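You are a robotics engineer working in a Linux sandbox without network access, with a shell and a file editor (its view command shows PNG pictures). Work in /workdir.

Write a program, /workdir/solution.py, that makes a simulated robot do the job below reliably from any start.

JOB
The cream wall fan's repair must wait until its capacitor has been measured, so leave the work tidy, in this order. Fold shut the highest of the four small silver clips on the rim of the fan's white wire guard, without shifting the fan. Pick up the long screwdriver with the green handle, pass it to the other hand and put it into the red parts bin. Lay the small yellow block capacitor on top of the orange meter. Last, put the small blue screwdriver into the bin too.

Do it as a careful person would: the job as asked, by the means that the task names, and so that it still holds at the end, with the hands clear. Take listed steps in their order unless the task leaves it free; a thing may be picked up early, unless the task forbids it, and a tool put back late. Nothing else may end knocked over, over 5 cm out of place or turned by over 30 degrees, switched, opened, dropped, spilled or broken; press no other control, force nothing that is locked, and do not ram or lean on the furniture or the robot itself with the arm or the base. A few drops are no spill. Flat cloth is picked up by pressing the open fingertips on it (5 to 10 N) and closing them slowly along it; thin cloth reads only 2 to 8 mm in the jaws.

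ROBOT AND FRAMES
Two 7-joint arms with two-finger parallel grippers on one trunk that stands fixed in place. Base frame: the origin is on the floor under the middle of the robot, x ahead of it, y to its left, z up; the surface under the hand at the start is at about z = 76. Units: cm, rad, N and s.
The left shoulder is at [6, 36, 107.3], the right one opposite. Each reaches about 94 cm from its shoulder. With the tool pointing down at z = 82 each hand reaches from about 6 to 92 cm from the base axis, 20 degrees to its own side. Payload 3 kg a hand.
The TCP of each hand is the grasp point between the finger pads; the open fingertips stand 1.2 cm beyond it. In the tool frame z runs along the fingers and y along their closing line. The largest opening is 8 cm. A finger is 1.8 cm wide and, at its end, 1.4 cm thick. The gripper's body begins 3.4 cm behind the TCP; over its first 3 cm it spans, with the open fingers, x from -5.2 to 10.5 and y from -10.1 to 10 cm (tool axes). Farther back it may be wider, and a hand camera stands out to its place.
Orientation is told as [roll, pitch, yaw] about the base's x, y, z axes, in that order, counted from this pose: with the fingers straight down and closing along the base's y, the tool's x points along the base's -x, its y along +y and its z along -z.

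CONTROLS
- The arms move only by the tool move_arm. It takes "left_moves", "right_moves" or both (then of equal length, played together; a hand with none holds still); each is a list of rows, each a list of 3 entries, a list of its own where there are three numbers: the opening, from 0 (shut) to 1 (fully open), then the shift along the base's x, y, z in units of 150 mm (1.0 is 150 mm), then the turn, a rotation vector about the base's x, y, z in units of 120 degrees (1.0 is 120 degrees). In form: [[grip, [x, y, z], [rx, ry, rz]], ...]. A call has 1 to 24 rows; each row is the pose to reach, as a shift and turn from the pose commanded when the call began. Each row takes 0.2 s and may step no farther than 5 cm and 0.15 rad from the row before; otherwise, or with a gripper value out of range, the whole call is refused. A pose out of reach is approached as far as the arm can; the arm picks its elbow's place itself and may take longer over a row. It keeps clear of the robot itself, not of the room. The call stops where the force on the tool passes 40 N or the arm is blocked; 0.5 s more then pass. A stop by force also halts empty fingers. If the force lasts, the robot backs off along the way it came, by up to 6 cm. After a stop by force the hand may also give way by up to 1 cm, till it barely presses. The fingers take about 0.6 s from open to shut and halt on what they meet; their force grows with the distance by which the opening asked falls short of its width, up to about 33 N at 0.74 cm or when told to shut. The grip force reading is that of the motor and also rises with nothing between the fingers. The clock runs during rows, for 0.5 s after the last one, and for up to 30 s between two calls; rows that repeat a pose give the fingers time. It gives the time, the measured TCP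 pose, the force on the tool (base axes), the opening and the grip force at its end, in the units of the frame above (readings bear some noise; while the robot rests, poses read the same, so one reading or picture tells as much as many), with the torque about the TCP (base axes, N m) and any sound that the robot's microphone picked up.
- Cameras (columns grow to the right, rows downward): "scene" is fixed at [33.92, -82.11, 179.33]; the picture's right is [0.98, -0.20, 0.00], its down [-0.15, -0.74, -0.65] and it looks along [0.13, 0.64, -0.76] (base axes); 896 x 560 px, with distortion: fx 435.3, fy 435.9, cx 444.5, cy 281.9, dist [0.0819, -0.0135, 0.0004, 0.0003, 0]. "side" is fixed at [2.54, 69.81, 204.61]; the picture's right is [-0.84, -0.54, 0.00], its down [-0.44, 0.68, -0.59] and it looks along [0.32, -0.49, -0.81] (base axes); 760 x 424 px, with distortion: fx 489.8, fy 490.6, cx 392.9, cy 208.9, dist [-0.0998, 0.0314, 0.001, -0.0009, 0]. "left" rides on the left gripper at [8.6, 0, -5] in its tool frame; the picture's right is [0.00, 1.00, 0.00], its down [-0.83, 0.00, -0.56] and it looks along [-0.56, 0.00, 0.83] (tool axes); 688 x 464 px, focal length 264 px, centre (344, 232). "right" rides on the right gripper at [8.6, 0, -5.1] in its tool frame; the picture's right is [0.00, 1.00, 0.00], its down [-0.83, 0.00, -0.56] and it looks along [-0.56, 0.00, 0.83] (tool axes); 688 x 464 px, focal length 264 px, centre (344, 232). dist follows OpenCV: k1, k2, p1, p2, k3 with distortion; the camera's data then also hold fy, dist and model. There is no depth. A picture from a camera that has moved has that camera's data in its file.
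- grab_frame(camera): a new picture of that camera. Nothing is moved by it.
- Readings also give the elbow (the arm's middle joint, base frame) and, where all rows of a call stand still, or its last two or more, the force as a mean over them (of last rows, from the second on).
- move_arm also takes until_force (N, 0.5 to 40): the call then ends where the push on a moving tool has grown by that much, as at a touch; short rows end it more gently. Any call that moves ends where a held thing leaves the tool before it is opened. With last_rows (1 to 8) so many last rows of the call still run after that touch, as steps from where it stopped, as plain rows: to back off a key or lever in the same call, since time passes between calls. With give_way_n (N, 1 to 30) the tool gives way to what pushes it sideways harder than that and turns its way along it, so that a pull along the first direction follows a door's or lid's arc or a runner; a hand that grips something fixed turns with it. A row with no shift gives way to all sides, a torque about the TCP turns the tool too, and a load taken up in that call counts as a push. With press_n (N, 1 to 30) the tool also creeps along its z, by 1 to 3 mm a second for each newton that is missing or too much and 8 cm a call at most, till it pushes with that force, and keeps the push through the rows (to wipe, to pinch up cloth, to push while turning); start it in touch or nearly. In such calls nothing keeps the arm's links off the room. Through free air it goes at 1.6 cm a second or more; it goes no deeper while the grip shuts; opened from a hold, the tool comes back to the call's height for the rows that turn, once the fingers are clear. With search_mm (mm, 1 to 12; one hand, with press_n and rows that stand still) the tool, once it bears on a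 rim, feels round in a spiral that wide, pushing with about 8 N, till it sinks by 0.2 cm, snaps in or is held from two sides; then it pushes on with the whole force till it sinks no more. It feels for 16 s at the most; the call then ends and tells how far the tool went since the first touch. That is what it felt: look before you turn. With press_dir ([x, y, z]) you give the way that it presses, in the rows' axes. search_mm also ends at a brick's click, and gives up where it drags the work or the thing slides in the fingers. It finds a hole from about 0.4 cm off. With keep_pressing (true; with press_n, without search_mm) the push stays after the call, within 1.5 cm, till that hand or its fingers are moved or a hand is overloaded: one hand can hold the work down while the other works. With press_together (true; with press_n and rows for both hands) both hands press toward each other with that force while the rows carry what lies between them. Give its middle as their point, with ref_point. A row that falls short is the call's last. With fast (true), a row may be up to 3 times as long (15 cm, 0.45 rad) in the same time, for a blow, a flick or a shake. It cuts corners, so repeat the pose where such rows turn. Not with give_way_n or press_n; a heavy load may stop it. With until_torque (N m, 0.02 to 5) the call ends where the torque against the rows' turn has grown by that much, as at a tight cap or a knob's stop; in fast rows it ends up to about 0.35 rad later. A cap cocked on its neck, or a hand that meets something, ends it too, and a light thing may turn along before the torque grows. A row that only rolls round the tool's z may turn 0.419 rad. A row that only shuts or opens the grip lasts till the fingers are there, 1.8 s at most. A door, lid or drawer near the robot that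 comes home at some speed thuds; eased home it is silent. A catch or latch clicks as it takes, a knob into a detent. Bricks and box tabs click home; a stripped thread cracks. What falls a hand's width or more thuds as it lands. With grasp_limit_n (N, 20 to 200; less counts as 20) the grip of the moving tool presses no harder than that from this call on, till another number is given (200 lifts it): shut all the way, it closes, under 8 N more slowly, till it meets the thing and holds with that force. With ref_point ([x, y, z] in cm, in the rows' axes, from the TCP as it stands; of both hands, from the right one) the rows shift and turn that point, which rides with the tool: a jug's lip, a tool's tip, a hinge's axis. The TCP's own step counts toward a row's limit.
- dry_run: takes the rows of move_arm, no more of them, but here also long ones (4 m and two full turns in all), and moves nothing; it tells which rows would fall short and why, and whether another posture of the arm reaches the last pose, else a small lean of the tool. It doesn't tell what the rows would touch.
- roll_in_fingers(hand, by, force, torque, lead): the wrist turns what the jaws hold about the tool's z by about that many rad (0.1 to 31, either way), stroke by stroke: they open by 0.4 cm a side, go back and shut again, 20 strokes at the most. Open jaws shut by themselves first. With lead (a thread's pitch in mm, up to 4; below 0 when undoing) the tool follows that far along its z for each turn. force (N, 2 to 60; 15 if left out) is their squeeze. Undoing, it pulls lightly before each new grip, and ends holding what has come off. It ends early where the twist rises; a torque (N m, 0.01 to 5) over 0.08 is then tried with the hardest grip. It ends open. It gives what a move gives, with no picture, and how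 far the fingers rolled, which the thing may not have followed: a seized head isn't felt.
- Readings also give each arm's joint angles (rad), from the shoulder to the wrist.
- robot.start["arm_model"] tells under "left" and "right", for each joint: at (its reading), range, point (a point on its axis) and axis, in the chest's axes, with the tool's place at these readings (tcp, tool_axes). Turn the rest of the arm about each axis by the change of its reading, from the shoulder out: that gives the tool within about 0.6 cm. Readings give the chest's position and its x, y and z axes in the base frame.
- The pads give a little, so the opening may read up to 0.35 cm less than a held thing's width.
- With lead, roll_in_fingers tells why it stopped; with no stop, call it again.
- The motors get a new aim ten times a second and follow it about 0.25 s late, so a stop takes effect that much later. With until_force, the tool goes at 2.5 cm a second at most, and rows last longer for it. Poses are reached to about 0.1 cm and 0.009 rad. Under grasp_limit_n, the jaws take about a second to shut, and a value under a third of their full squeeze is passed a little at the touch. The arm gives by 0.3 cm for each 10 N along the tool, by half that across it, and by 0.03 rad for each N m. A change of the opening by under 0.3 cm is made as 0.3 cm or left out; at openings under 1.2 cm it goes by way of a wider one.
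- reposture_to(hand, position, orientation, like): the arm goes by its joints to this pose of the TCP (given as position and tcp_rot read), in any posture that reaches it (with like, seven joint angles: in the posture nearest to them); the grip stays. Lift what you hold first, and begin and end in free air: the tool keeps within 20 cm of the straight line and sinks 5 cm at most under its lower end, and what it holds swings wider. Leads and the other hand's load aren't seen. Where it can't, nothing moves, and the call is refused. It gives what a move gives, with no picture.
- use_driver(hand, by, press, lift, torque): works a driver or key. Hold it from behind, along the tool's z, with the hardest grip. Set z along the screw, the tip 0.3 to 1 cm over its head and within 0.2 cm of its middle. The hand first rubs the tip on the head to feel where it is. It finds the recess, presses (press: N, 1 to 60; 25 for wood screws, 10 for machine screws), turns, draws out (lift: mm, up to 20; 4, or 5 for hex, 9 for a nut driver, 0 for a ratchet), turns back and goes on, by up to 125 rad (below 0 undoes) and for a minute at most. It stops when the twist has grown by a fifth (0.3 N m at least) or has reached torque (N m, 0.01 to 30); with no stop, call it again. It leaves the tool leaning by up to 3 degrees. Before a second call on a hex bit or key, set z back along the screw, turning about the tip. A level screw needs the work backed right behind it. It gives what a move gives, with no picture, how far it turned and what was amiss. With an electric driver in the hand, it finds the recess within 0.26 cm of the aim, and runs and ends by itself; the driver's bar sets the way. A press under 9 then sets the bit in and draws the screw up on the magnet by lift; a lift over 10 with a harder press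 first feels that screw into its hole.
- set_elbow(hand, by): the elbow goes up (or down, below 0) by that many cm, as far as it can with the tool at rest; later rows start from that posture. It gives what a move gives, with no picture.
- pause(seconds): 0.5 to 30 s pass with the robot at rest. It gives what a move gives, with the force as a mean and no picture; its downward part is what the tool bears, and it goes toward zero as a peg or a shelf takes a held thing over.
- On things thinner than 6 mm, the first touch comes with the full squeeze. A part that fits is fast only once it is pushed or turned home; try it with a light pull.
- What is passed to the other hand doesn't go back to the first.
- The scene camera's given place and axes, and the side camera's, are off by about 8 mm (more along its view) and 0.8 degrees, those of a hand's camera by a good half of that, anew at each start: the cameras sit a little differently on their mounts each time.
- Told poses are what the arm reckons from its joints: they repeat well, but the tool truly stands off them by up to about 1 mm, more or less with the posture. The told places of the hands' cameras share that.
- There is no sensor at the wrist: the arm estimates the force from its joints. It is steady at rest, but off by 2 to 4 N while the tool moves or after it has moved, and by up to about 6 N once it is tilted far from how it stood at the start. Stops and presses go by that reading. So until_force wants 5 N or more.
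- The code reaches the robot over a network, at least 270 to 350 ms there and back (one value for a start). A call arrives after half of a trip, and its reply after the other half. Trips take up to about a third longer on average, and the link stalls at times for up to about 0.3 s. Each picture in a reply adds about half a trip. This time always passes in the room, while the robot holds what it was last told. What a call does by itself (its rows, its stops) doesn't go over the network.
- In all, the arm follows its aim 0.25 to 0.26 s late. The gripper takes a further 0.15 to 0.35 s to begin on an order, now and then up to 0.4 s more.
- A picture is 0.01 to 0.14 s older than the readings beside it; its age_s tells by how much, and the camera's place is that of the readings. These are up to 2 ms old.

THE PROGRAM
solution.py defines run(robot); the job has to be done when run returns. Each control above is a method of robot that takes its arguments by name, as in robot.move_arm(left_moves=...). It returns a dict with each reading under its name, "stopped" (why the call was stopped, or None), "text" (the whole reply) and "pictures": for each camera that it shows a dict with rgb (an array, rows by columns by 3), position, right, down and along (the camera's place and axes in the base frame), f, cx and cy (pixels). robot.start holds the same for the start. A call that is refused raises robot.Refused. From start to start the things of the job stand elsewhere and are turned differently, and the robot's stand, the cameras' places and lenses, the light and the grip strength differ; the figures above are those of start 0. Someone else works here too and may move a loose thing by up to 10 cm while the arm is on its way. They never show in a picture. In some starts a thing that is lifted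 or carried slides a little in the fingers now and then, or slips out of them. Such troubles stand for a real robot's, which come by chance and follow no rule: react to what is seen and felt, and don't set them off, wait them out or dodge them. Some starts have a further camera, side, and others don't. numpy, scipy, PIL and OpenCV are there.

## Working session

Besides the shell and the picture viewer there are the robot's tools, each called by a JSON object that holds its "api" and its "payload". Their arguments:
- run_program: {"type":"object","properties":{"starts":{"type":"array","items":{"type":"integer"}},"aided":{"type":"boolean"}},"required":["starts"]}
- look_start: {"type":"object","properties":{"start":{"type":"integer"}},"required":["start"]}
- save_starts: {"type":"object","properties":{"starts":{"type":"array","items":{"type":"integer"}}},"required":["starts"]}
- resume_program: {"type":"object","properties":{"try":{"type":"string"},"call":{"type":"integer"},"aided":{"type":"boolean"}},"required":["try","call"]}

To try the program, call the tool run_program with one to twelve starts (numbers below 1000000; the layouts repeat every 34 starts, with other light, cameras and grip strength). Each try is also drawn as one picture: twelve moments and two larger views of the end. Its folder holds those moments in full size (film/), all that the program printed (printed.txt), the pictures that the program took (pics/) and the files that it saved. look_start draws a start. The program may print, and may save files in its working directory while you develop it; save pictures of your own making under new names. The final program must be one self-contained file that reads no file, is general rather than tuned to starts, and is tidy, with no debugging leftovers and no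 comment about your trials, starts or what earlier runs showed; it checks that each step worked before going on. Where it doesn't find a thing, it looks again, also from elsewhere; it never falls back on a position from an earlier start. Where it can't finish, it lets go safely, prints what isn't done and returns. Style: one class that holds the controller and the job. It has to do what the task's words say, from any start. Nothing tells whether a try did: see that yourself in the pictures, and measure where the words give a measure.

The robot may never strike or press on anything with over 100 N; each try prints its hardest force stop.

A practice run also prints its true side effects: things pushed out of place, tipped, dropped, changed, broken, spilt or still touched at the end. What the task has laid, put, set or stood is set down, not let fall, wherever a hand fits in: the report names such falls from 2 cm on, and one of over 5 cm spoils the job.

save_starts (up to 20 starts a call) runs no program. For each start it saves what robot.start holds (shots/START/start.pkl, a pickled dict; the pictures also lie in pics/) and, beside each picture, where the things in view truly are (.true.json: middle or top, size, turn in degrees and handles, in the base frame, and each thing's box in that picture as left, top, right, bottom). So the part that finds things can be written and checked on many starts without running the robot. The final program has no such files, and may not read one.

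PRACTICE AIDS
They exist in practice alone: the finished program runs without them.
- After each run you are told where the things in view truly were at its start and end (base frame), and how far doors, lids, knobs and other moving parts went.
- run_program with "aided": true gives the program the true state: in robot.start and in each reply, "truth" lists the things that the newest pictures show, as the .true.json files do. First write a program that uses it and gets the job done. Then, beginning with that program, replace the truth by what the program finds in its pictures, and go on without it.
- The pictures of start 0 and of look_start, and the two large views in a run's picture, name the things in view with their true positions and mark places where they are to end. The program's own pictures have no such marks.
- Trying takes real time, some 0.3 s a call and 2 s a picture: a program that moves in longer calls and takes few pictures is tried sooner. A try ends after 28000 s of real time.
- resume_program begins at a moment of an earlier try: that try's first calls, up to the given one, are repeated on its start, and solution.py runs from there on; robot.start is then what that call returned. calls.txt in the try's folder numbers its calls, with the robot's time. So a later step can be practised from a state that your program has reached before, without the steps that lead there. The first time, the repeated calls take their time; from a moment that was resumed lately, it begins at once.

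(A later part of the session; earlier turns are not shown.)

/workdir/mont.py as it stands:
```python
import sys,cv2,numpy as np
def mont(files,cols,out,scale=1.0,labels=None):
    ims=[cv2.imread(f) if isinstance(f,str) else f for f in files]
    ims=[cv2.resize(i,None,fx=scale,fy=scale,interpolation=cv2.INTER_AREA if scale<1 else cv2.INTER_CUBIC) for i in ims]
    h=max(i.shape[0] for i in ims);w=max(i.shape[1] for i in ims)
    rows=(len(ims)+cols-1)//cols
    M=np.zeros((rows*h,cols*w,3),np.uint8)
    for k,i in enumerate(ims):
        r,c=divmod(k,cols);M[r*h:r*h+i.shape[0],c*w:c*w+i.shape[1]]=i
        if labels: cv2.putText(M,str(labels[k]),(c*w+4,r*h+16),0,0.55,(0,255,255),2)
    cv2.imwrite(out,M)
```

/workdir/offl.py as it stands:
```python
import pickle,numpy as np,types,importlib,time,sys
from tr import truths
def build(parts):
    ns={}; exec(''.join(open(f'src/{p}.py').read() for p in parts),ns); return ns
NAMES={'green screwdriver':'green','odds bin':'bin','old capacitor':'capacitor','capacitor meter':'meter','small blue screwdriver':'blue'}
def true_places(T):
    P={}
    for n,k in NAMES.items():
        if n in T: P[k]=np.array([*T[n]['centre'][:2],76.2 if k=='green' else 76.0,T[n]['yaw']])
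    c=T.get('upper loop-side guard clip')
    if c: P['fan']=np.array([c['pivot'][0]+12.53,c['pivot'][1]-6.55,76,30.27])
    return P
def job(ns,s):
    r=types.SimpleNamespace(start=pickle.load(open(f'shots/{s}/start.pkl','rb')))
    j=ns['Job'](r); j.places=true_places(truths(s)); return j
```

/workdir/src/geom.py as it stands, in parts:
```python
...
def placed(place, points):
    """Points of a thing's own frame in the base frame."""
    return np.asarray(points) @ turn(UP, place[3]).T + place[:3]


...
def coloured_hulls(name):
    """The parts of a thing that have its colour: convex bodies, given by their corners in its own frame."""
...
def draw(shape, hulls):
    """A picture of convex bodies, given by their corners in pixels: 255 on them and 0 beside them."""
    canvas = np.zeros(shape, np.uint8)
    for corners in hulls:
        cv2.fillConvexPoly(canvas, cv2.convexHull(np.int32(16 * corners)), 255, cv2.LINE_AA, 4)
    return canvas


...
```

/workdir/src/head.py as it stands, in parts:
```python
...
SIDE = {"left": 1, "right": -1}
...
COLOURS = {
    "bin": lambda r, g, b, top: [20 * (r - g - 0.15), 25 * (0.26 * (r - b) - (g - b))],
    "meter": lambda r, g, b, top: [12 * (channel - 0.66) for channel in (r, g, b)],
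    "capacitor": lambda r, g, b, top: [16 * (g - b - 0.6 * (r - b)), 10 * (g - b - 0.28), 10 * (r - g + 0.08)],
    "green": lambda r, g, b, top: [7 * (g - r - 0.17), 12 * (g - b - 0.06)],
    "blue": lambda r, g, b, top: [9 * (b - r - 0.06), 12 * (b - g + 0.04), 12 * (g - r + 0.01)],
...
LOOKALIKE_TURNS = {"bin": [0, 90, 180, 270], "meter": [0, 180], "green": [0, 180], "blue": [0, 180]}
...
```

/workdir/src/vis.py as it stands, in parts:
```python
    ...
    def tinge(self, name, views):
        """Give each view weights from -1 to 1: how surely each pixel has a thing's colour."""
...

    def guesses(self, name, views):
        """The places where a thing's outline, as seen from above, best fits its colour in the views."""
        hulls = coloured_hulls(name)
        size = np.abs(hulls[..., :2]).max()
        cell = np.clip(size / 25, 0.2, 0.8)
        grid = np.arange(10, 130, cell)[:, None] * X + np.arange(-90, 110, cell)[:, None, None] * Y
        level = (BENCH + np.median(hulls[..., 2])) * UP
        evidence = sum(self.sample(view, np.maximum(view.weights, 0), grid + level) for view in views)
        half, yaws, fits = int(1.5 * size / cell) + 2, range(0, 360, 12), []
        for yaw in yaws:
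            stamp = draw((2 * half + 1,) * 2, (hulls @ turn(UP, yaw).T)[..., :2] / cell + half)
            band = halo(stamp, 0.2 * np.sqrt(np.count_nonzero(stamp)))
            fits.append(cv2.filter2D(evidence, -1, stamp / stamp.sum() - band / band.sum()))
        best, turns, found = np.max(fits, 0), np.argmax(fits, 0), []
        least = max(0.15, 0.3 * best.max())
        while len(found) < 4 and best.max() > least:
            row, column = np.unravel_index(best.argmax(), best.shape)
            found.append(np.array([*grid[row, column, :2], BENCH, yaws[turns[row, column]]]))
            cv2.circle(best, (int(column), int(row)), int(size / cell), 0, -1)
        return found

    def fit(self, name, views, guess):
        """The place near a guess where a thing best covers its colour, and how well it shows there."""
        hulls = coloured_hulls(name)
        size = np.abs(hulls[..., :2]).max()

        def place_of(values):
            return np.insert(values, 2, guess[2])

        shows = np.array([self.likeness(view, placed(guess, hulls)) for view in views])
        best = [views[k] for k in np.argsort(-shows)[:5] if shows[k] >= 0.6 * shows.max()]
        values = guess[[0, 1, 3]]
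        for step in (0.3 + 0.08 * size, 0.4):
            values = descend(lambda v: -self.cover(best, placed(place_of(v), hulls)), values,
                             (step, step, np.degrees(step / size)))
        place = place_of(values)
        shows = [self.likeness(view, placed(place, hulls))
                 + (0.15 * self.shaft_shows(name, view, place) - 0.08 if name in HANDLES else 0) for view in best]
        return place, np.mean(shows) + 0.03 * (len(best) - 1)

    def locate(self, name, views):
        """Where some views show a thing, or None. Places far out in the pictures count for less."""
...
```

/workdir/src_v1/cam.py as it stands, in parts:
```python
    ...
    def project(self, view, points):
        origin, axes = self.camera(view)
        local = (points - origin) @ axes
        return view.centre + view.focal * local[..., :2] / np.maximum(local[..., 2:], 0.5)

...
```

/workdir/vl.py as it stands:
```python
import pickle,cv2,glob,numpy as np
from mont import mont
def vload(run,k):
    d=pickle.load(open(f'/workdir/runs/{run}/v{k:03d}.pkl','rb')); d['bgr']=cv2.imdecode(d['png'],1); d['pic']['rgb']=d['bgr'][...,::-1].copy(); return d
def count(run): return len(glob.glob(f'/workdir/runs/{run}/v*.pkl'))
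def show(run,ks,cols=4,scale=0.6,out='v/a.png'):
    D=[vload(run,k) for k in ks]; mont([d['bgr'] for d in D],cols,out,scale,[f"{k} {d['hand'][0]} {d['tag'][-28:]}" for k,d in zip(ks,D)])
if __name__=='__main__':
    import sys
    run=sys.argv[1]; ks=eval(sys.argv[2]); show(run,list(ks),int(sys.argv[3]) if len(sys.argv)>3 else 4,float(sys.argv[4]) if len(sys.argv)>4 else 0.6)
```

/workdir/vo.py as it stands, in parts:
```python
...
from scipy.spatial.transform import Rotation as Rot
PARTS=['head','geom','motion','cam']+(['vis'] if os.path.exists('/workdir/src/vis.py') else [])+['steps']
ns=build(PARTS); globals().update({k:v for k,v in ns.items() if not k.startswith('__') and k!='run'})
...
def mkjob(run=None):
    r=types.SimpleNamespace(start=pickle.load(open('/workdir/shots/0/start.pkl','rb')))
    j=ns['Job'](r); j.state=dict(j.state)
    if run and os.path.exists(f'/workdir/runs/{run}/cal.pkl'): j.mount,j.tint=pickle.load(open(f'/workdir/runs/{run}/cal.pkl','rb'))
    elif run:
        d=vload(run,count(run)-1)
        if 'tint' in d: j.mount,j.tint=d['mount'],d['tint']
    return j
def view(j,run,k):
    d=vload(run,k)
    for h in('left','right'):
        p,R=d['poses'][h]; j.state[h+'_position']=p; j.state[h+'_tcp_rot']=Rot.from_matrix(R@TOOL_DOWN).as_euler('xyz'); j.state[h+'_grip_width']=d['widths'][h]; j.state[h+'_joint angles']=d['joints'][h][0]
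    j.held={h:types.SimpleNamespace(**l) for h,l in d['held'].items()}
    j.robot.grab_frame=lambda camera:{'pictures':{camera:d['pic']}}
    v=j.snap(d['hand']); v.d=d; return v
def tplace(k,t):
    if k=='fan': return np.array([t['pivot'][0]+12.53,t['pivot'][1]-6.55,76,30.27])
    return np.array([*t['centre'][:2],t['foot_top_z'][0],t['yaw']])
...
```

{"api": "run_program", "payload": {"starts": [6,8,22,33,29,3,40,41,42,43], "aided": true}}

```text
start 6: the program ran to its end; ended at 46 s after 22 calls; force stops 0; side effects: none; picture: runs/022_start6/film.png
truly, at the start (base frame, cm): upper loop-side guard clip middle [88.3, 32.7, 106.0], turned to 80.0 degrees (shut 0.0, open 80.0); green screwdriver middle [93.2, -20.2, 77.4], turned 11.0 degrees; odds bin middle [42.6, -7.5, 82.2], turned 177.0 degrees; old capacitor middle [58.7, -12.6, 76.9], turned -57.0 degrees; capacitor meter middle [46.6, 21.9, 78.3], turned 146.0 degrees; small blue screwdriver middle [36.6, -38.9, 76.8], turned 29.0 degrees; meter test key middle [50.6, 27.9, 79.8], slid to -0.0 (shut 0.0, open 0.2)
truly, at the end (base frame, cm): upper loop-side guard clip middle [88.3, 32.7, 106.0], turned to 80.0 degrees (shut 0.0, open 80.0); green screwdriver middle [93.2, -20.2, 77.4], turned 11.0 degrees; odds bin middle [42.6, -7.5, 82.2], turned 177.0 degrees; old capacitor middle [58.7, -12.6, 76.9], turned -57.0 degrees; capacitor meter middle [46.6, 21.9, 78.3], turned 146.0 degrees; small blue screwdriver middle [36.6, -38.9, 76.8], turned 29.0 degrees; new black capacitor middle [60.0, 4.6, 76.9], turned -90.0 degrees; brown switch wire middle [102.0, -5.6, 91.4]; black motor wire middle [99.4, 0.5, 86.7]; taped splice middle [81.4, 9.3, 76.5], turned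 -90.0 degrees; red motor lead middle [85.5, 20.3, 83.2]
truly, parts that move: upper loop-side guard clip turns from 0 (shut) to 80 (open) degrees: 80 at the start, 80 to 80 on the way, 80 at the end; meter test key slides from 0 (shut) to 2 (open) mm: -0 at the start, -0 to -0 on the way, -0 at the end; fan rotor turns from 0 (shut) to 360 (open) degrees: -0 at the start, -0 to -0 on the way, -0 at the end; fan head turns from 0 (shut) to 35 (open) degrees: 0.1 at the start, 0.1 to 0.1 on the way, 0.1 at the end; fan tilt joint turns from 0 (shut) to 25 (open) degrees: -0 at the start, -0 to -0 on the way, -0 at the end

start 8: the program ran to its end; ended at 44 s after 20 calls; force stops 0; side effects: none; picture: runs/022_start8/film.png
truly, at the start (base frame, cm): upper loop-side guard clip middle [88.3, 42.6, 106.0], turned to 80.0 degrees (shut 0.0, open 80.0); green screwdriver middle [93.2, -10.3, 77.4], turned 11.0 degrees; odds bin middle [46.3, -1.7, 82.2], turned 8.0 degrees; old capacitor middle [39.2, 26.7, 76.9], turned -167.0 degrees; capacitor meter middle [41.1, 37.4, 78.3], turned 68.0 degrees; small blue screwdriver middle [40.5, -33.2, 76.8], turned 21.0 degrees; meter test key middle [47.8, 34.7, 79.8], slid to -0.0 (shut 0.0, open 0.2)
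truly, at the end (base frame, cm): upper loop-side guard clip middle [88.3, 42.6, 106.0], turned to 80.0 degrees (shut 0.0, open 80.0); green screwdriver middle [93.2, -10.3, 77.4], turned 11.0 degrees; odds bin middle [46.3, -1.7, 82.2], turned 8.0 degrees; old capacitor middle [39.2, 26.7, 76.9], turned -167.0 degrees; capacitor meter middle [41.1, 37.4, 78.3], turned 68.0 degrees; small blue screwdriver middle [40.5, -33.2, 76.8], turned 21.0 degrees; new black capacitor middle [60.0, 14.6, 76.9], turned -90.0 degrees; brown switch wire middle [102.0, 4.4, 91.4]; black motor wire middle [99.4, 10.5, 86.7]; taped splice middle [81.4, 19.3, 76.5], turned -90.0 degrees; red motor lead middle [85.5, 30.3, 83.2]
truly, parts that move: upper loop-side guard clip turns from 0 (shut) to 80 (open) degrees: 80 at the start, 80 to 80 on the way, 80 at the end; meter test key slides from 0 (shut) to 2 (open) mm: -0 at the start, -0 to -0 on the way, -0 at the end; fan rotor turns from 0 (shut) to 360 (open) degrees: -0 at the start, -0 to -0 on the way, -0 at the end; fan head turns from 0 (shut) to 35 (open) degrees: 0.1 at the start, 0.1 to 0.1 on the way, 0.1 at the end; fan tilt joint turns from 0 (shut) to 25 (open) degrees: -0 at the start, -0 to -0 on the way, -0 at the end

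start 22: the program ran to its end; ended at 43 s after 20 calls; force stops 0; side effects: none; picture: runs/022_start22/film.png
truly, at the start (base frame, cm): upper loop-side guard clip middle [83.3, 32.6, 106.0], turned to 80.0 degrees (shut 0.0, open 80.0); green screwdriver middle [88.2, -20.3, 77.4], turned 11.0 degrees; odds bin middle [42.7, -17.9, 82.2], turned 122.0 degrees; old capacitor middle [43.0, -1.8, 76.9], turned 170.0 degrees; capacitor meter middle [45.8, 37.3, 78.3], turned -3.0 degrees; small blue screwdriver middle [31.7, -41.2, 76.8], turned -158.0 degrees; meter test key middle [45.4, 30.1, 79.8], slid to -0.0 (shut 0.0, open 0.2)
truly, at the end (base frame, cm): upper loop-side guard clip middle [83.3, 32.6, 106.0], turned to 80.0 degrees (shut 0.0, open 80.0); green screwdriver middle [88.2, -20.3, 77.4], turned 11.0 degrees; odds bin middle [42.7, -17.9, 82.2], turned 122.0 degrees; old capacitor middle [43.0, -1.8, 76.9], turned 170.0 degrees; capacitor meter middle [45.8, 37.3, 78.3], turned -3.0 degrees; small blue screwdriver middle [31.7, -41.2, 76.8], turned -158.0 degrees; new black capacitor middle [55.0, 4.6, 76.9], turned -90.0 degrees; brown switch wire middle [97.0, -5.6, 91.4]; black motor wire middle [94.4, 0.5, 86.7]; taped splice middle [76.4, 9.3, 76.5], turned -90.0 degrees
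truly, parts that move: upper loop-side guard clip turns from 0 (shut) to 80 (open) degrees: 80 at the start, 80 to 80 on the way, 80 at the end; meter test key slides from 0 (shut) to 2 (open) mm: -0 at the start, -0 to -0 on the way, -0 at the end; fan rotor turns from 0 (shut) to 360 (open) degrees: -0 at the start, -0 to -0 on the way, -0 at the end; fan head turns from 0 (shut) to 35 (open) degrees: 0.1 at the start, 0.1 to 0.1 on the way, 0.1 at the end; fan tilt joint turns from 0 (shut) to 25 (open) degrees: -0 at the start, -0 to -0 on the way, -0 at the end; lower loop-side guard clip turns from 0 (shut) to 80 (open) degrees: 80 at the start, 80 to 80 on the way, 80 at the end

start 33: the program ran to its end; ended at 45 s after 20 calls; force stops 0; side effects: none; picture: runs/022_start33/film.png
truly, at the start (base frame, cm): upper loop-side guard clip middle [93.3, 37.7, 106.0], turned to 80.0 degrees (shut 0.0, open 80.0); green screwdriver middle [98.2, -15.2, 77.4], turned 11.0 degrees; odds bin middle [46.5, -5.9, 82.2], turned 166.0 degrees; old capacitor middle [52.4, 16.3, 76.9], turned -114.0 degrees; capacitor meter middle [63.7, 27.0, 78.3], turned -166.0 degrees; small blue screwdriver middle [39.5, -28.4, 76.8], turned 90.0 degrees
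truly, at the end (base frame, cm): upper loop-side guard clip middle [93.3, 37.7, 106.0], turned to 80.0 degrees (shut 0.0, open 80.0); green screwdriver middle [98.2, -15.2, 77.4], turned 11.0 degrees; odds bin middle [46.5, -5.9, 82.2], turned 166.0 degrees; old capacitor middle [52.4, 16.3, 76.9], turned -114.0 degrees; capacitor meter middle [63.7, 27.0, 78.3], turned -166.0 degrees; small blue screwdriver middle [39.5, -28.4, 76.8], turned 90.0 degrees; new black capacitor middle [65.0, 9.6, 76.9], turned -90.0 degrees; brown switch wire middle [107.0, -0.6, 91.4]; black motor wire middle [104.4, 5.5, 86.7]; taped splice middle [86.4, 14.3, 76.5], turned -90.0 degrees; red motor lead middle [90.5, 25.3, 83.2]
truly, parts that move: upper loop-side guard clip turns from 0 (shut) to 80 (open) degrees: 80 at the start, 80 to 80 on the way, 80 at the end; fan head turns from 0 (shut) to 35 (open) degrees: 0.1 at the start, 0.1 to 0.1 on the way, 0.1 at the end; fan rotor turns from 0 (shut) to 360 (open) degrees: -0 at the start, -0 to -0 on the way, -0 at the end; lower loop-side guard clip turns from 0 (shut) to 80 (open) degrees: 80 at the start, 80 to 80 on the way, 80 at the end; meter test key slides from 0 (shut) to 2 (open) mm: -0 at the start, -0 to -0 on the way, -0 at the end; meter needle turns from 0 (shut) to 90 (open) degrees: 0 at the start, 0 to 0 on the way, 0 at the end

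start 29: the program ran to its end; ended at 45 s after 20 calls; force stops 0; side effects: none; picture: runs/022_start29/film.png
truly, at the start (base frame, cm): upper loop-side guard clip middle [93.3, 37.6, 106.0], turned to 80.0 degrees (shut 0.0, open 80.0); green screwdriver middle [98.2, -15.3, 77.4], turned 11.0 degrees; odds bin middle [54.1, -17.5, 82.2], turned -91.0 degrees; old capacitor middle [48.1, 9.6, 76.9], turned 81.0 degrees; capacitor meter middle [47.6, 27.5, 78.3], turned -16.0 degrees; small blue screwdriver middle [46.5, -37.9, 76.8], turned 98.0 degrees
truly, at the end (base frame, cm): upper loop-side guard clip middle [93.3, 37.6, 106.0], turned to 80.0 degrees (shut 0.0, open 80.0); green screwdriver middle [98.2, -15.3, 77.4], turned 11.0 degrees; odds bin middle [54.1, -17.5, 82.2], turned -91.0 degrees; old capacitor middle [48.1, 9.6, 76.9], turned 81.0 degrees; capacitor meter middle [47.6, 27.5, 78.3], turned -16.0 degrees; small blue screwdriver middle [46.5, -37.9, 76.8], turned 98.0 degrees; new black capacitor middle [65.0, 9.6, 76.9], turned -90.0 degrees; brown switch wire middle [107.0, -0.6, 91.4]; black motor wire middle [104.4, 5.5, 86.7]; taped splice middle [86.4, 14.3, 76.5], turned -90.0 degrees
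truly, parts that move: upper loop-side guard clip turns from 0 (shut) to 80 (open) degrees: 80 at the start, 80 to 80 on the way, 80 at the end; meter test key slides from 0 (shut) to 2 (open) mm: -0 at the start, -0 to -0 on the way, -0 at the end; fan head turns from 0 (shut) to 35 (open) degrees: 0.1 at the start, 0.1 to 0.1 on the way, 0.1 at the end; fan rotor turns from 0 (shut) to 360 (open) degrees: -0 at the start, -0 to -0 on the way, -0 at the end; lower loop-side guard clip turns from 0 (shut) to 80 (open) degrees: 80 at the start, 80 to 80 on the way, 80 at the end

start 3: the program ran to its end; ended at 47 s after 20 calls; force stops 0; side effects: none; picture: runs/022_start3/film.png
truly, at the start (base frame, cm): upper loop-side guard clip middle [78.3, 32.6, 106.0], turned to 80.0 degrees (shut 0.0, open 80.0); green screwdriver middle [83.2, -20.3, 77.4], turned 11.0 degrees; odds bin middle [38.8, -17.0, 82.2], turned 27.0 degrees; old capacitor middle [28.9, 3.6, 76.9], turned 47.0 degrees; capacitor meter middle [32.0, 15.0, 78.3], turned 108.0 degrees; small blue screwdriver middle [44.5, -37.2, 76.8], turned 4.0 degrees; meter test key middle [38.9, 17.2, 79.8], slid to -0.0 (shut 0.0, open 0.2)
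truly, at the end (base frame, cm): upper loop-side guard clip middle [78.3, 32.6, 106.0], turned to 80.0 degrees (shut 0.0, open 80.0); green screwdriver middle [83.2, -20.3, 77.4], turned 11.0 degrees; odds bin middle [38.8, -17.0, 82.2], turned 27.0 degrees; old capacitor middle [28.9, 3.6, 76.9], turned 47.0 degrees; capacitor meter middle [32.0, 15.0, 78.3], turned 108.0 degrees; small blue screwdriver middle [44.5, -37.2, 76.8], turned 4.0 degrees; new black capacitor middle [50.0, 4.6, 76.9], turned -90.0 degrees; brown switch wire middle [92.0, -5.6, 91.4]; black motor wire middle [89.4, 0.5, 86.7]; taped splice middle [71.4, 9.3, 76.5], turned -90.0 degrees
truly, parts that move: upper loop-side guard clip turns from 0 (shut) to 80 (open) degrees: 80 at the start, 80 to 80 on the way, 80 at the end; meter test key slides from 0 (shut) to 2 (open) mm: -0 at the start, -0 to -0 on the way, -0 at the end; fan rotor turns from 0 (shut) to 360 (open) degrees: -0 at the start, -0 to -0 on the way, -0 at the end; upper neck-side guard clip turns from 0 (shut) to 80 (open) degrees: 80 at the start, 80 to 80 on the way, 80 at the end; fan tilt joint turns from 0 (shut) to 25 (open) degrees: -0 at the start, -0 to -0 on the way, -0 at the end; fan head turns from 0 (shut) to 35 (open) degrees: 0.1 at the start, 0.1 to 0.1 on the way, 0.1 at the end

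start 40: the program ran to its end; ended at 45 s after 20 calls; force stops 0; side effects: none; picture: runs/022_start40/film.png
truly, at the start (base frame, cm): upper loop-side guard clip middle [88.3, 32.6, 106.0], turned to 80.0 degrees (shut 0.0, open 80.0); green screwdriver middle [93.2, -20.3, 77.4], turned 11.0 degrees; odds bin middle [42.6, -7.5, 82.2], turned 177.0 degrees; old capacitor middle [58.7, -12.6, 76.9], turned -57.0 degrees; capacitor meter middle [46.6, 21.9, 78.3], turned 146.0 degrees; small blue screwdriver middle [36.6, -38.9, 76.8], turned 29.0 degrees
truly, at the end (base frame, cm): upper loop-side guard clip middle [88.3, 32.6, 106.0], turned to 80.0 degrees (shut 0.0, open 80.0); green screwdriver middle [93.2, -20.3, 77.4], turned 11.0 degrees; odds bin middle [42.6, -7.5, 82.2], turned 177.0 degrees; old capacitor middle [58.7, -12.6, 76.9], turned -57.0 degrees; capacitor meter middle [46.6, 21.9, 78.3], turned 146.0 degrees; small blue screwdriver middle [36.6, -38.9, 76.8], turned 29.0 degrees; new black capacitor middle [60.0, 4.6, 76.9], turned -90.0 degrees; brown switch wire middle [102.0, -5.6, 91.4]; black motor wire middle [99.4, 0.5, 86.7]; taped splice middle [81.4, 9.3, 76.5], turned -90.0 degrees
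truly, parts that move: upper loop-side guard clip turns from 0 (shut) to 80 (open) degrees: 80 at the start, 80 to 80 on the way, 80 at the end; meter test key slides from 0 (shut) to 2 (open) mm: -0 at the start, -0 to -0 on the way, -0 at the end; fan rotor turns from 0 (shut) to 360 (open) degrees: -0 at the start, -0 to -0 on the way, -0 at the end; fan head turns from 0 (shut) to 35 (open) degrees: 0.1 at the start, 0.1 to 0.1 on the way, 0.1 at the end; fan tilt joint turns from 0 (shut) to 25 (open) degrees: -0 at the start, -0 to -0 on the way, -0 at the end

start 41: the program ran to its end; ended at 44 s after 20 calls; force stops 0; side effects: none; picture: runs/022_start41/film.png
truly, at the start (base frame, cm): upper loop-side guard clip middle [73.3, 32.6, 106.0], turned to 80.0 degrees (shut 0.0, open 80.0); green screwdriver middle [78.2, -20.3, 77.4], turned 11.0 degrees; odds bin middle [31.8, -18.2, 82.2], turned 100.0 degrees; old capacitor middle [23.9, 4.7, 76.9], turned 72.0 degrees; capacitor meter middle [41.6, 31.0, 78.3], turned 64.0 degrees; small blue screwdriver middle [37.9, -44.7, 76.8], turned 143.0 degrees
truly, at the end (base frame, cm): upper loop-side guard clip middle [73.3, 32.6, 106.0], turned to 80.0 degrees (shut 0.0, open 80.0); green screwdriver middle [78.2, -20.3, 77.4], turned 11.0 degrees; odds bin middle [31.8, -18.2, 82.2], turned 100.0 degrees; old capacitor middle [23.9, 4.7, 76.9], turned 72.0 degrees; capacitor meter middle [41.6, 31.0, 78.3], turned 64.0 degrees; small blue screwdriver middle [37.9, -44.7, 76.8], turned 143.0 degrees; new black capacitor middle [45.0, 4.6, 76.9], turned -90.0 degrees; brown switch wire middle [87.0, -5.6, 91.4]; black motor wire middle [84.4, 0.5, 86.7]; taped splice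 middle [66.4, 9.3, 76.5], turned -90.0 degrees
truly, parts that move: upper loop-side guard clip turns from 0 (shut) to 80 (open) degrees: 80 at the start, 80 to 80 on the way, 80 at the end; fan head turns from 0 (shut) to 35 (open) degrees: 0.1 at the start, 0.1 to 0.1 on the way, 0.1 at the end; fan rotor turns from 0 (shut) to 360 (open) degrees: -0 at the start, -0 to -0 on the way, -0 at the end; meter test key slides from 0 (shut) to 2 (open) mm: -0 at the start, -0 to -0 on the way, -0 at the end; upper neck-side guard clip turns from 0 (shut) to 80 (open) degrees: 80 at the start, 80 to 80 on the way, 80 at the end; fan tilt joint turns from 0 (shut) to 25 (open) degrees: -0 at the start, -0 to -0 on the way, -0 at the end

start 42: the program ran to its end; ended at 43 s after 20 calls; force stops 0; side effects: none; picture: runs/022_start42/film.png
truly, at the start (base frame, cm): upper loop-side guard clip middle [88.3, 42.6, 106.0], turned to 80.0 degrees (shut 0.0, open 80.0); green screwdriver middle [93.2, -10.3, 77.4], turned 11.0 degrees; odds bin middle [46.3, -1.7, 82.2], turned 8.0 degrees; old capacitor middle [39.2, 26.7, 76.9], turned -167.0 degrees; capacitor meter middle [41.1, 37.4, 78.3], turned 68.0 degrees; small blue screwdriver middle [40.5, -33.2, 76.8], turned 21.0 degrees; meter test key middle [47.8, 34.7, 79.8], slid to -0.0 (shut 0.0, open 0.2)
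truly, at the end (base frame, cm): upper loop-side guard clip middle [88.3, 42.6, 106.0], turned to 80.0 degrees (shut 0.0, open 80.0); green screwdriver middle [93.2, -10.3, 77.4], turned 11.0 degrees; odds bin middle [46.3, -1.7, 82.2], turned 8.0 degrees; old capacitor middle [39.2, 26.7, 76.9], turned -167.0 degrees; capacitor meter middle [41.1, 37.4, 78.3], turned 68.0 degrees; small blue screwdriver middle [40.5, -33.2, 76.8], turned 21.0 degrees; new black capacitor middle [60.0, 14.6, 76.9], turned -90.0 degrees; brown switch wire middle [102.0, 4.4, 91.4]; black motor wire middle [99.4, 10.5, 86.7]
truly, parts that move: upper loop-side guard clip turns from 0 (shut) to 80 (open) degrees: 80 at the start, 80 to 80 on the way, 80 at the end; meter test key slides from 0 (shut) to 2 (open) mm: -0 at the start, -0 to -0 on the way, -0 at the end; fan rotor turns from 0 (shut) to 360 (open) degrees: -0 at the start, -0 to -0 on the way, -0 at the end; fan head turns from 0 (shut) to 35 (open) degrees: 0.1 at the start, 0.1 to 0.1 on the way, 0.1 at the end; fan tilt joint turns from 0 (shut) to 25 (open) degrees: -0 at the start, -0 to -0 on the way, -0 at the end

start 43: the program ran to its end; ended at 46 s after 22 calls; force stops 0; side effects: none; picture: runs/022_start43/film.png
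truly, at the start (base frame, cm): upper loop-side guard clip middle [83.3, 27.7, 106.0], turned to 80.0 degrees (shut 0.0, open 80.0); green screwdriver middle [88.2, -25.2, 77.4], turned 11.0 degrees; odds bin middle [37.0, -32.2, 82.2], turned 14.0 degrees; old capacitor middle [38.5, -11.8, 76.9], turned -51.0 degrees; capacitor meter middle [49.2, 20.2, 78.3], turned -17.0 degrees; small blue screwdriver middle [53.8, -21.6, 76.8], turned 59.0 degrees; meter test key middle [47.1, 13.3, 79.8], slid to -0.0 (shut 0.0, open 0.2)
truly, at the end (base frame, cm): upper loop-side guard clip middle [83.3, 27.7, 106.0], turned to 80.0 degrees (shut 0.0, open 80.0); green screwdriver middle [88.2, -25.2, 77.4], turned 11.0 degrees; odds bin middle [37.0, -32.2, 82.2], turned 14.0 degrees; old capacitor middle [38.5, -11.8, 76.9], turned -51.0 degrees; capacitor meter middle [49.2, 20.2, 78.3], turned -17.0 degrees; small blue screwdriver middle [53.8, -21.6, 76.8], turned 59.0 degrees; new black capacitor middle [55.0, -0.4, 76.9], turned -90.0 degrees; brown switch wire middle [97.0, -10.6, 91.4]; black motor wire middle [94.4, -4.5, 86.7]; taped splice middle [76.4, 4.3, 76.5], turned -90.0 degrees
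truly, parts that move: upper loop-side guard clip turns from 0 (shut) to 80 (open) degrees: 80 at the start, 80 to 80 on the way, 80 at the end; meter test key slides from 0 (shut) to 2 (open) mm: -0 at the start, -0 to -0 on the way, -0 at the end; meter needle turns from 0 (shut) to 90 (open) degrees: 0 at the start, 0 to 0 on the way, 0 at the end; fan rotor turns from 0 (shut) to 360 (open) degrees: -0 at the start, -0 to -0 on the way, -0 at the end; fan head turns from 0 (shut) to 35 (open) degrees: 0.1 at the start, 0.1 to 0.1 on the way, 0.1 at the end; fan tilt joint turns from 0 (shut) to 25 (open) degrees: -0 at the start, -0 to -0 on the way, -0 at the end
```

```bash
cd /workdir && python3 - <<'E'
from vl import *
L=[(r,k) for r in ('022_start8','022_start42') for k in range(2,10)]
mont([vload(r,k)['bgr'] for r,k in L],4,'v/a.png',0.5,[f"{r[4:]} {k} z{vload(r,k)['poses'][vload(r,k)['hand']][0].round()}" for r,k in L])
E
```

```text
(no output)
```

View /workdir/v/a.png

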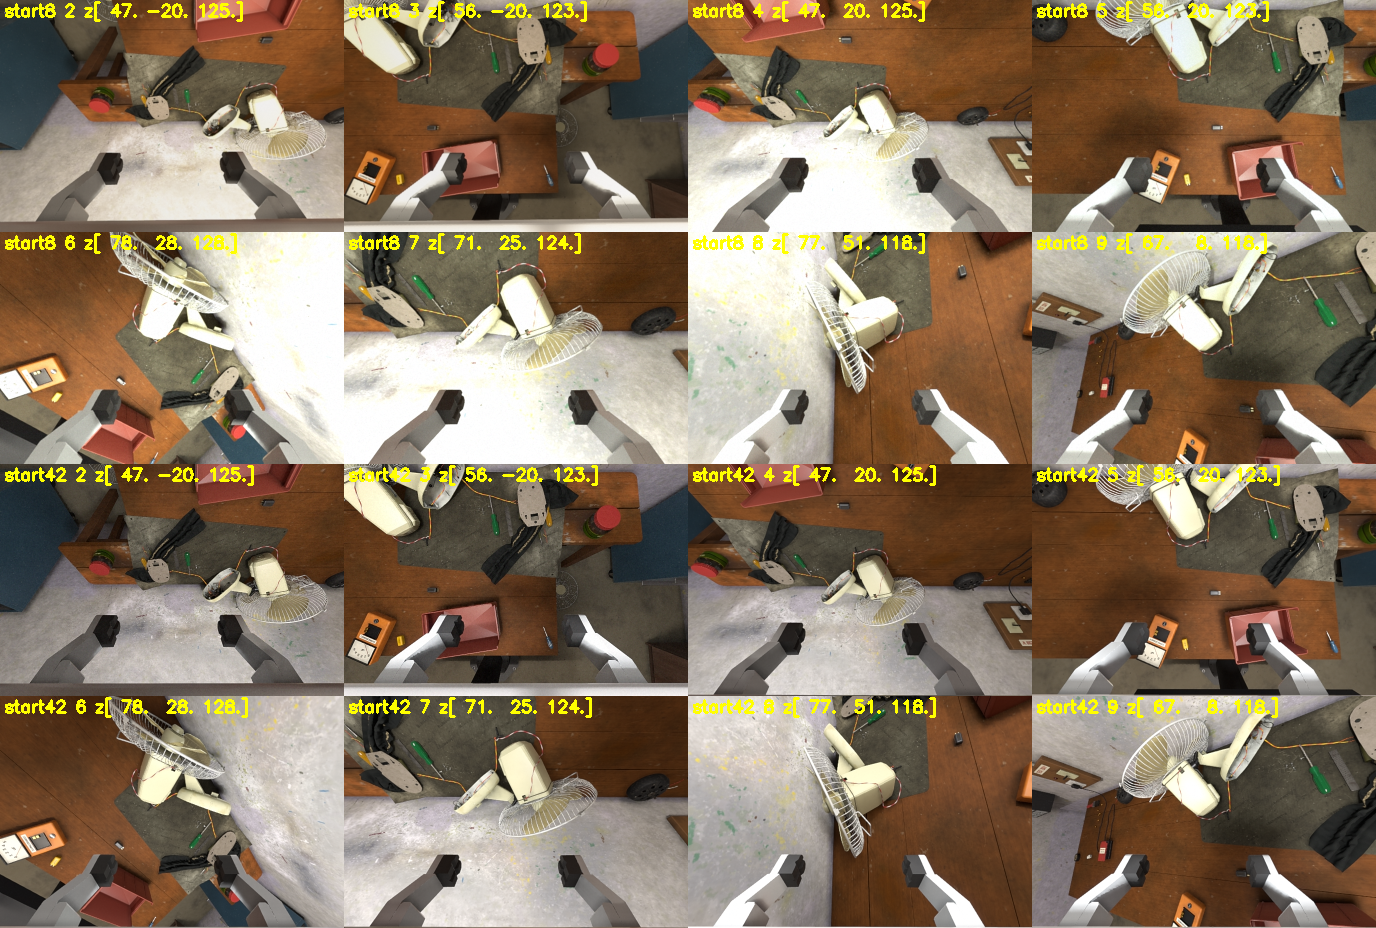

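```bash
cd /workdir && cat > t21.py <<'E'
from vo import *
import sys
R22=['022_start%d'%s for s in (6,8,22,33,29,3,40,41,42,43)]
def tint(j,views):
    for h in SIDE:
        greys = np.vstack([view.rgb[~view.clear] for view in views if view.hand==h])
        greys = greys[(greys.min(1) > 0.65 * greys.max(1)) & (greys.min(1) > 60) & (greys.max(1) < 245)]
        j.tint[h] = np.median(greys / greys[:, 1:2], axis=0)
if __name__=='__main__':
  if len(sys.argv)>2: COLOURS['fan']=eval(sys.argv[2])
  for run in R22:
    j=mkjob(run); V=[view(j,run,k) for k in range(10)]; tint(j,V)
    t=tplace('fan',V[-1].d['alltruth']['fan']); o=[]
    for ks in eval(sys.argv[1]):
        j.places={}; p=j.locate('fan',[V[k] for k in ks])
        good=[c for q,c in j.fits if np.linalg.norm(q[:2]-t[:2])<5 and abs((q[3]-t[3]+180)%360-180)<10]; bad=[c for q,c in j.fits if c not in good]
        e='None' if p is None else '%.1f,%.1f,%.0f'%(*(p-t)[:2],(p[3]-t[3]+180)%360-180)
        o.append('%-14s %.2f/%.2f'%(e,max(good,default=0),max(bad,default=0)))
    print(run[4:].ljust(8),' | '.join(o))
E
(python3 t21.py "[(2,4),(2,3,4,5),(7,),(7,8,9)]" > o1.txt &
python3 t21.py "[(2,4),(2,3,4,5),(7,),(7,8,9)]" "lambda r,g,b,top:[(top - 125) / 25, np.maximum(25 * (g - b - 0.05),np.minimum(0.3,(top-240)/20)), 12 * (b - 0.5), 25 * (0.07 - r + g)]" > o2.txt; wait); cat o1.txt; echo; cat o2.txt
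```

```text
start6   None           0.00/0.31 | None           0.43/0.32 | 12.5,-9.7,-102 0.00/0.51 | None           0.35/0.36
start8   15.8,-8.3,-131 0.00/0.54 | None           0.00/0.34 | None           0.00/0.42 | None           0.00/0.31
start22  None           0.00/0.37 | -7.0,19.1,85   0.00/0.49 | 0.2,-1.0,0     0.56/0.29 | -2.9,23.6,75   0.00/0.46
start33  0.9,-0.6,-3    0.66/0.45 | 1.5,-0.3,-4    0.67/0.43 | -0.4,-1.0,-1   0.71/0.36 | 0.3,-0.1,-0    0.61/0.42
start29  0.2,-0.1,0     0.72/0.37 | -0.1,0.3,0     0.73/0.42 | 0.6,-0.5,-1    0.76/0.25 | 0.3,-0.3,-2    0.74/0.38
start3   -0.9,0.1,-0    0.70/0.35 | -0.1,-0.1,-1   0.73/0.35 | -0.4,-0.5,-1   0.71/0.38 | 0.1,-0.4,-1    0.71/0.42
start40  0.3,-0.3,-1    0.73/0.44 | 0.3,0.0,-1     0.73/0.34 | -0.2,-0.7,-1   0.74/0.36 | 0.1,-0.4,-1    0.74/0.43
start41  -0.1,-0.3,0    0.69/0.36 | 0.5,-0.5,-2    0.74/0.31 | -0.5,-1.1,-1   0.73/0.35 | 0.2,-0.4,0     0.70/0.45
start42  -0.3,-0.7,-1   0.70/0.39 | 1.0,-0.3,-3    0.69/0.37 | 0.1,-1.1,-1    0.73/0.45 | 1.1,-0.6,-3    0.67/0.37
start43  0.7,-0.7,-3    0.72/0.41 | 0.4,-0.6,-2    0.74/0.39 | -0.1,-0.5,-2   0.68/0.35 | 0.2,-0.4,-2    0.69/0.39

start6   0.1,0.8,-2     0.66/0.39 | 1.9,0.4,-4     0.59/0.36 | None           0.00/0.43 | -0.3,-0.2,-1   0.67/0.35
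start8   None           0.00/0.41 | -0.3,0.3,3     0.58/0.42 | None           0.00/0.32 | 0.5,-0.2,-2    0.60/0.33
start22  None           0.00/0.39 | 0.0,-0.7,0     0.68/0.39 | 0.2,-1.0,0     0.65/0.41 | 0.9,-0.2,-2    0.65/0.28
start33  0.9,-0.6,-3    0.66/0.45 | 1.3,0.7,-1     0.74/0.51 | -0.4,-1.0,-1   0.71/0.36 | 0.3,-0.1,-0    0.69/0.42
start29  0.2,-0.1,0     0.72/0.37 | -0.6,0.1,1     0.77/0.45 | 0.6,-0.5,-1    0.76/0.25 | 0.3,-0.3,-2    0.74/0.38
start3   -0.9,0.1,-0    0.72/0.33 | -0.1,-0.2,-1   0.75/0.37 | -0.4,-0.4,-1   0.68/0.39 | 0.1,-0.4,-1    0.76/0.42
start40  0.3,-0.3,-1    0.73/0.44 | 0.2,0.1,-0     0.75/0.34 | -0.2,-0.7,-1   0.72/0.36 | 0.2,-0.4,-1    0.75/0.43
start41  -0.1,-0.3,0    0.69/0.36 | 0.6,-0.5,-2    0.74/0.45 | -0.5,-1.1,-1   0.72/0.37 | 0.2,-0.4,0     0.72/0.45
start42  -0.3,-0.7,-1   0.70/0.39 | 1.1,-0.2,-4    0.70/0.44 | 0.1,-1.1,-1    0.70/0.44 | 0.6,-0.2,-2    0.71/0.42
start43  0.7,-0.8,-3    0.73/0.41 | 0.4,-0.6,-2    0.77/0.40 | -0.1,-0.5,-2   0.71/0.34 | 0.2,-0.4,-2    0.77/0.43
```

```bash
cd /workdir && cat > t22.py <<'E'
from t21 import *
COLOURS['fan']=lambda r,g,b,top:[(top - 125) / 25, np.maximum(25 * (g - b - 0.05),np.minimum(0.3,(top-240)/20)), 12 * (b - 0.5), 25 * (0.07 - r + g)]
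ims=[];labs=[]
for run,ks in (('022_start8',(2,4)),('022_start6',(7,)),('022_start22',(2,4)),('022_start8',(7,))):
    j=mkjob(run); V=[view(j,run,k) for k in range(10)]; tint(j,V); t=tplace('fan',V[-1].d['alltruth']['fan'])
    vs=[V[k] for k in ks]; j.tinge('fan',vs); print(run,t.round(),[g.round().tolist() for g in j.guesses('fan',vs)], j.fit('fan',vs,t), j.tint)
    for v in vs:
        im=np.uint8(np.dstack([np.clip(-v.weights,0,1)*80,np.clip(v.weights,0,1)*255,0*v.weights]))
        c=draw(v.clear.shape,j.project(v,placed(t,coloured_hulls('fan'))))
        cv2.drawContours(im,cv2.findContours(c,cv2.RETR_LIST,cv2.CHAIN_APPROX_NONE)[0],-1,(0,0,255),1)
        ims.append(im); labs.append(run)
mont(ims,3,'v/a.png',0.7,labs)
E
python3 t22.py
```

```text
022_start8 [102.  36.  76.  30.] [[107.0, 30.0, 76.0, 240.0], [104.0, 60.0, 76.0, 96.0], [68.0, -6.0, 76.0, 72.0], [56.0, -35.0, 76.0, 204.0]] (array([100.89931942,  36.17227969,  76.        ,  31.22665132]), np.float64(0.5347743244258398)) {'left': array([1.0227104 , 1.        , 0.93587404], dtype=float32), 'right': array([1.0691454, 1.       , 0.9094256], dtype=float32)}
022_start6 [102.  26.  76.  30.] [[108.0, 44.0, 76.0, 72.0], [125.0, 11.0, 76.0, 240.0], [90.0, -6.0, 76.0, 240.0], [86.0, 24.0, 76.0, 180.0]] (array([100.34902196,  25.9946171 ,  76.        ,  30.00171992]), np.float64(0.6599225725191082)) {'left': array([0.9912559, 1.       , 1.0511924], dtype=float32), 'right': array([1.0615082, 1.       , 1.0079342], dtype=float32)}
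022_start22 [97. 26. 76. 30.] [[106.0, 16.0, 76.0, 36.0], [86.0, 40.0, 76.0, 144.0], [88.0, -8.0, 76.0, 240.0], [116.0, 44.0, 76.0, 12.0]] (array([96.05499923, 25.2725037 , 76.        , 30.92330575]), np.float64(0.6387998538238717)) {'left': array([1.0366371 , 1.        , 0.96826077], dtype=float32), 'right': array([1.0309693 , 1.        , 0.96841055], dtype=float32)}
022_start8 [102.  36.  76.  30.] [[109.0, 55.0, 76.0, 72.0], [114.0, 25.0, 76.0, 252.0], [107.0, -9.0, 76.0, 12.0], [79.0, -20.0, 76.0, 204.0]] (array([100.18425232,  36.3697953 ,  76.        ,  32.82200842]), np.float64(0.5481775232362434)) {'left': array([1.0227104 , 1.        , 0.93587404], dtype=float32), 'right': array([1.0691454, 1.       , 0.9094256], dtype=float32)}
```

View /workdir/v/a.png

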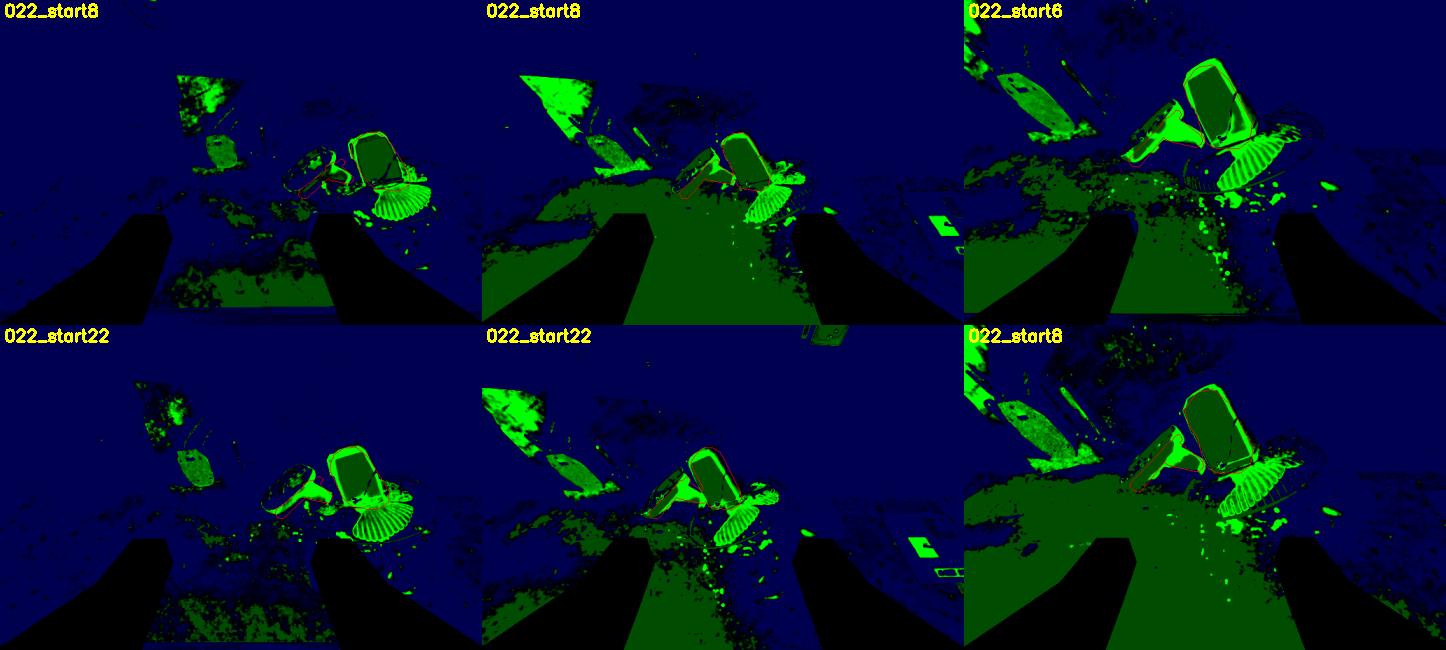

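```bash
cd /workdir && cat > t23.py <<'E'
from t21 import *
import inspect,textwrap
g=float(sys.argv[1]); n=int(sys.argv[2]); rad=float(sys.argv[3]); turns=eval(sys.argv[4])
COLOURS['fan']=lambda r,g_,b,top:[(top - 125) / 25, np.maximum(25 * (g_ - b - 0.05),np.minimum(g,(top-240)/15)), 12 * (b - 0.5), 25 * (0.07 - r + g_)]
LOOKALIKE_TURNS['fan']=turns
src=open('src/vis.py').read(); i=src.index('    def guesses'); k=src.index('    def fit(')
code=textwrap.dedent(src[i:k]).replace('len(found) < 4',f'len(found) < {n}').replace('int(size / cell), 0',f'int({rad}*size / cell), 0')
exec(code,ns); ns['Job'].guesses=ns['guesses']
S=[(2,4),(2,3,4,5),(4,5),(7,),(4,),(0,1),(6,),(8,),(9,)]; ok=np.zeros(len(S),int); t0=time.time(); bad=[]
for run in R22:
    j=mkjob(run); V=[view(j,run,k) for k in range(10)]; tint(j,V)
    t=tplace('fan',V[-1].d['alltruth']['fan'])
    for i,ks in enumerate(S):
        j.places={}; p=j.locate('fan',[V[k] for k in ks])
        good=p is not None and np.linalg.norm(p[:2]-t[:2])<4 and abs((p[3]-t[3]+180)%360-180)<7
        ok[i]+=good
        if not good: bad.append((run[9:],ks,'N' if p is None else 'W'))
print(sys.argv[1:],ok,'%.1fs'%((time.time()-t0)/90),bad)
E
export OMP_NUM_THREADS=1; (python3 t23.py 0.3 8 0.4 "[0]" & python3 t23.py 1 8 0.4 "[0]"; wait); (python3 t23.py 0.6 5 0.5 "[0,90,180,270]" & python3 t23.py 1 4 1 "[0]"; wait)
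```

```text
['0.3', '8', '0.4', '[0]'] [ 8 10  9  9  7  8  7 10  8] 1.2s [('6', (4,), 'W'), ('6', (9,), 'N'), ('8', (2, 4), 'N'), ('8', (4, 5), 'N'), ('8', (7,), 'N'), ('8', (4,), 'N'), ('8', (0, 1), 'N'), ('8', (6,), 'W'), ('8', (9,), 'N'), ('22', (2, 4), 'N'), ('22', (4,), 'W'), ('29', (0, 1), 'W'), ('3', (6,), 'W'), ('41', (6,), 'W')]
['1', '8', '0.4', '[0]'] [10 10 10  9  9  8  7 10 10] 1.3s [('6', (0, 1), 'W'), ('8', (7,), 'N'), ('8', (4,), 'N'), ('8', (6,), 'W'), ('29', (0, 1), 'W'), ('3', (6,), 'W'), ('41', (6,), 'W')]
['1', '4', '1', '[0]'] [10 10 10  9  9 10  8 10 10] 0.9s [('8', (7,), 'N'), ('8', (4,), 'N'), ('8', (6,), 'W'), ('41', (6,), 'W')]
['0.6', '5', '0.5', '[0,90,180,270]'] [ 9 10 10  9  9  8  8 10 10] 2.1s [('8', (7,), 'N'), ('8', (4,), 'N'), ('8', (0, 1), 'W'), ('8', (6,), 'W'), ('22', (2, 4), 'W'), ('29', (0, 1), 'W'), ('41', (6,), 'W')]
```

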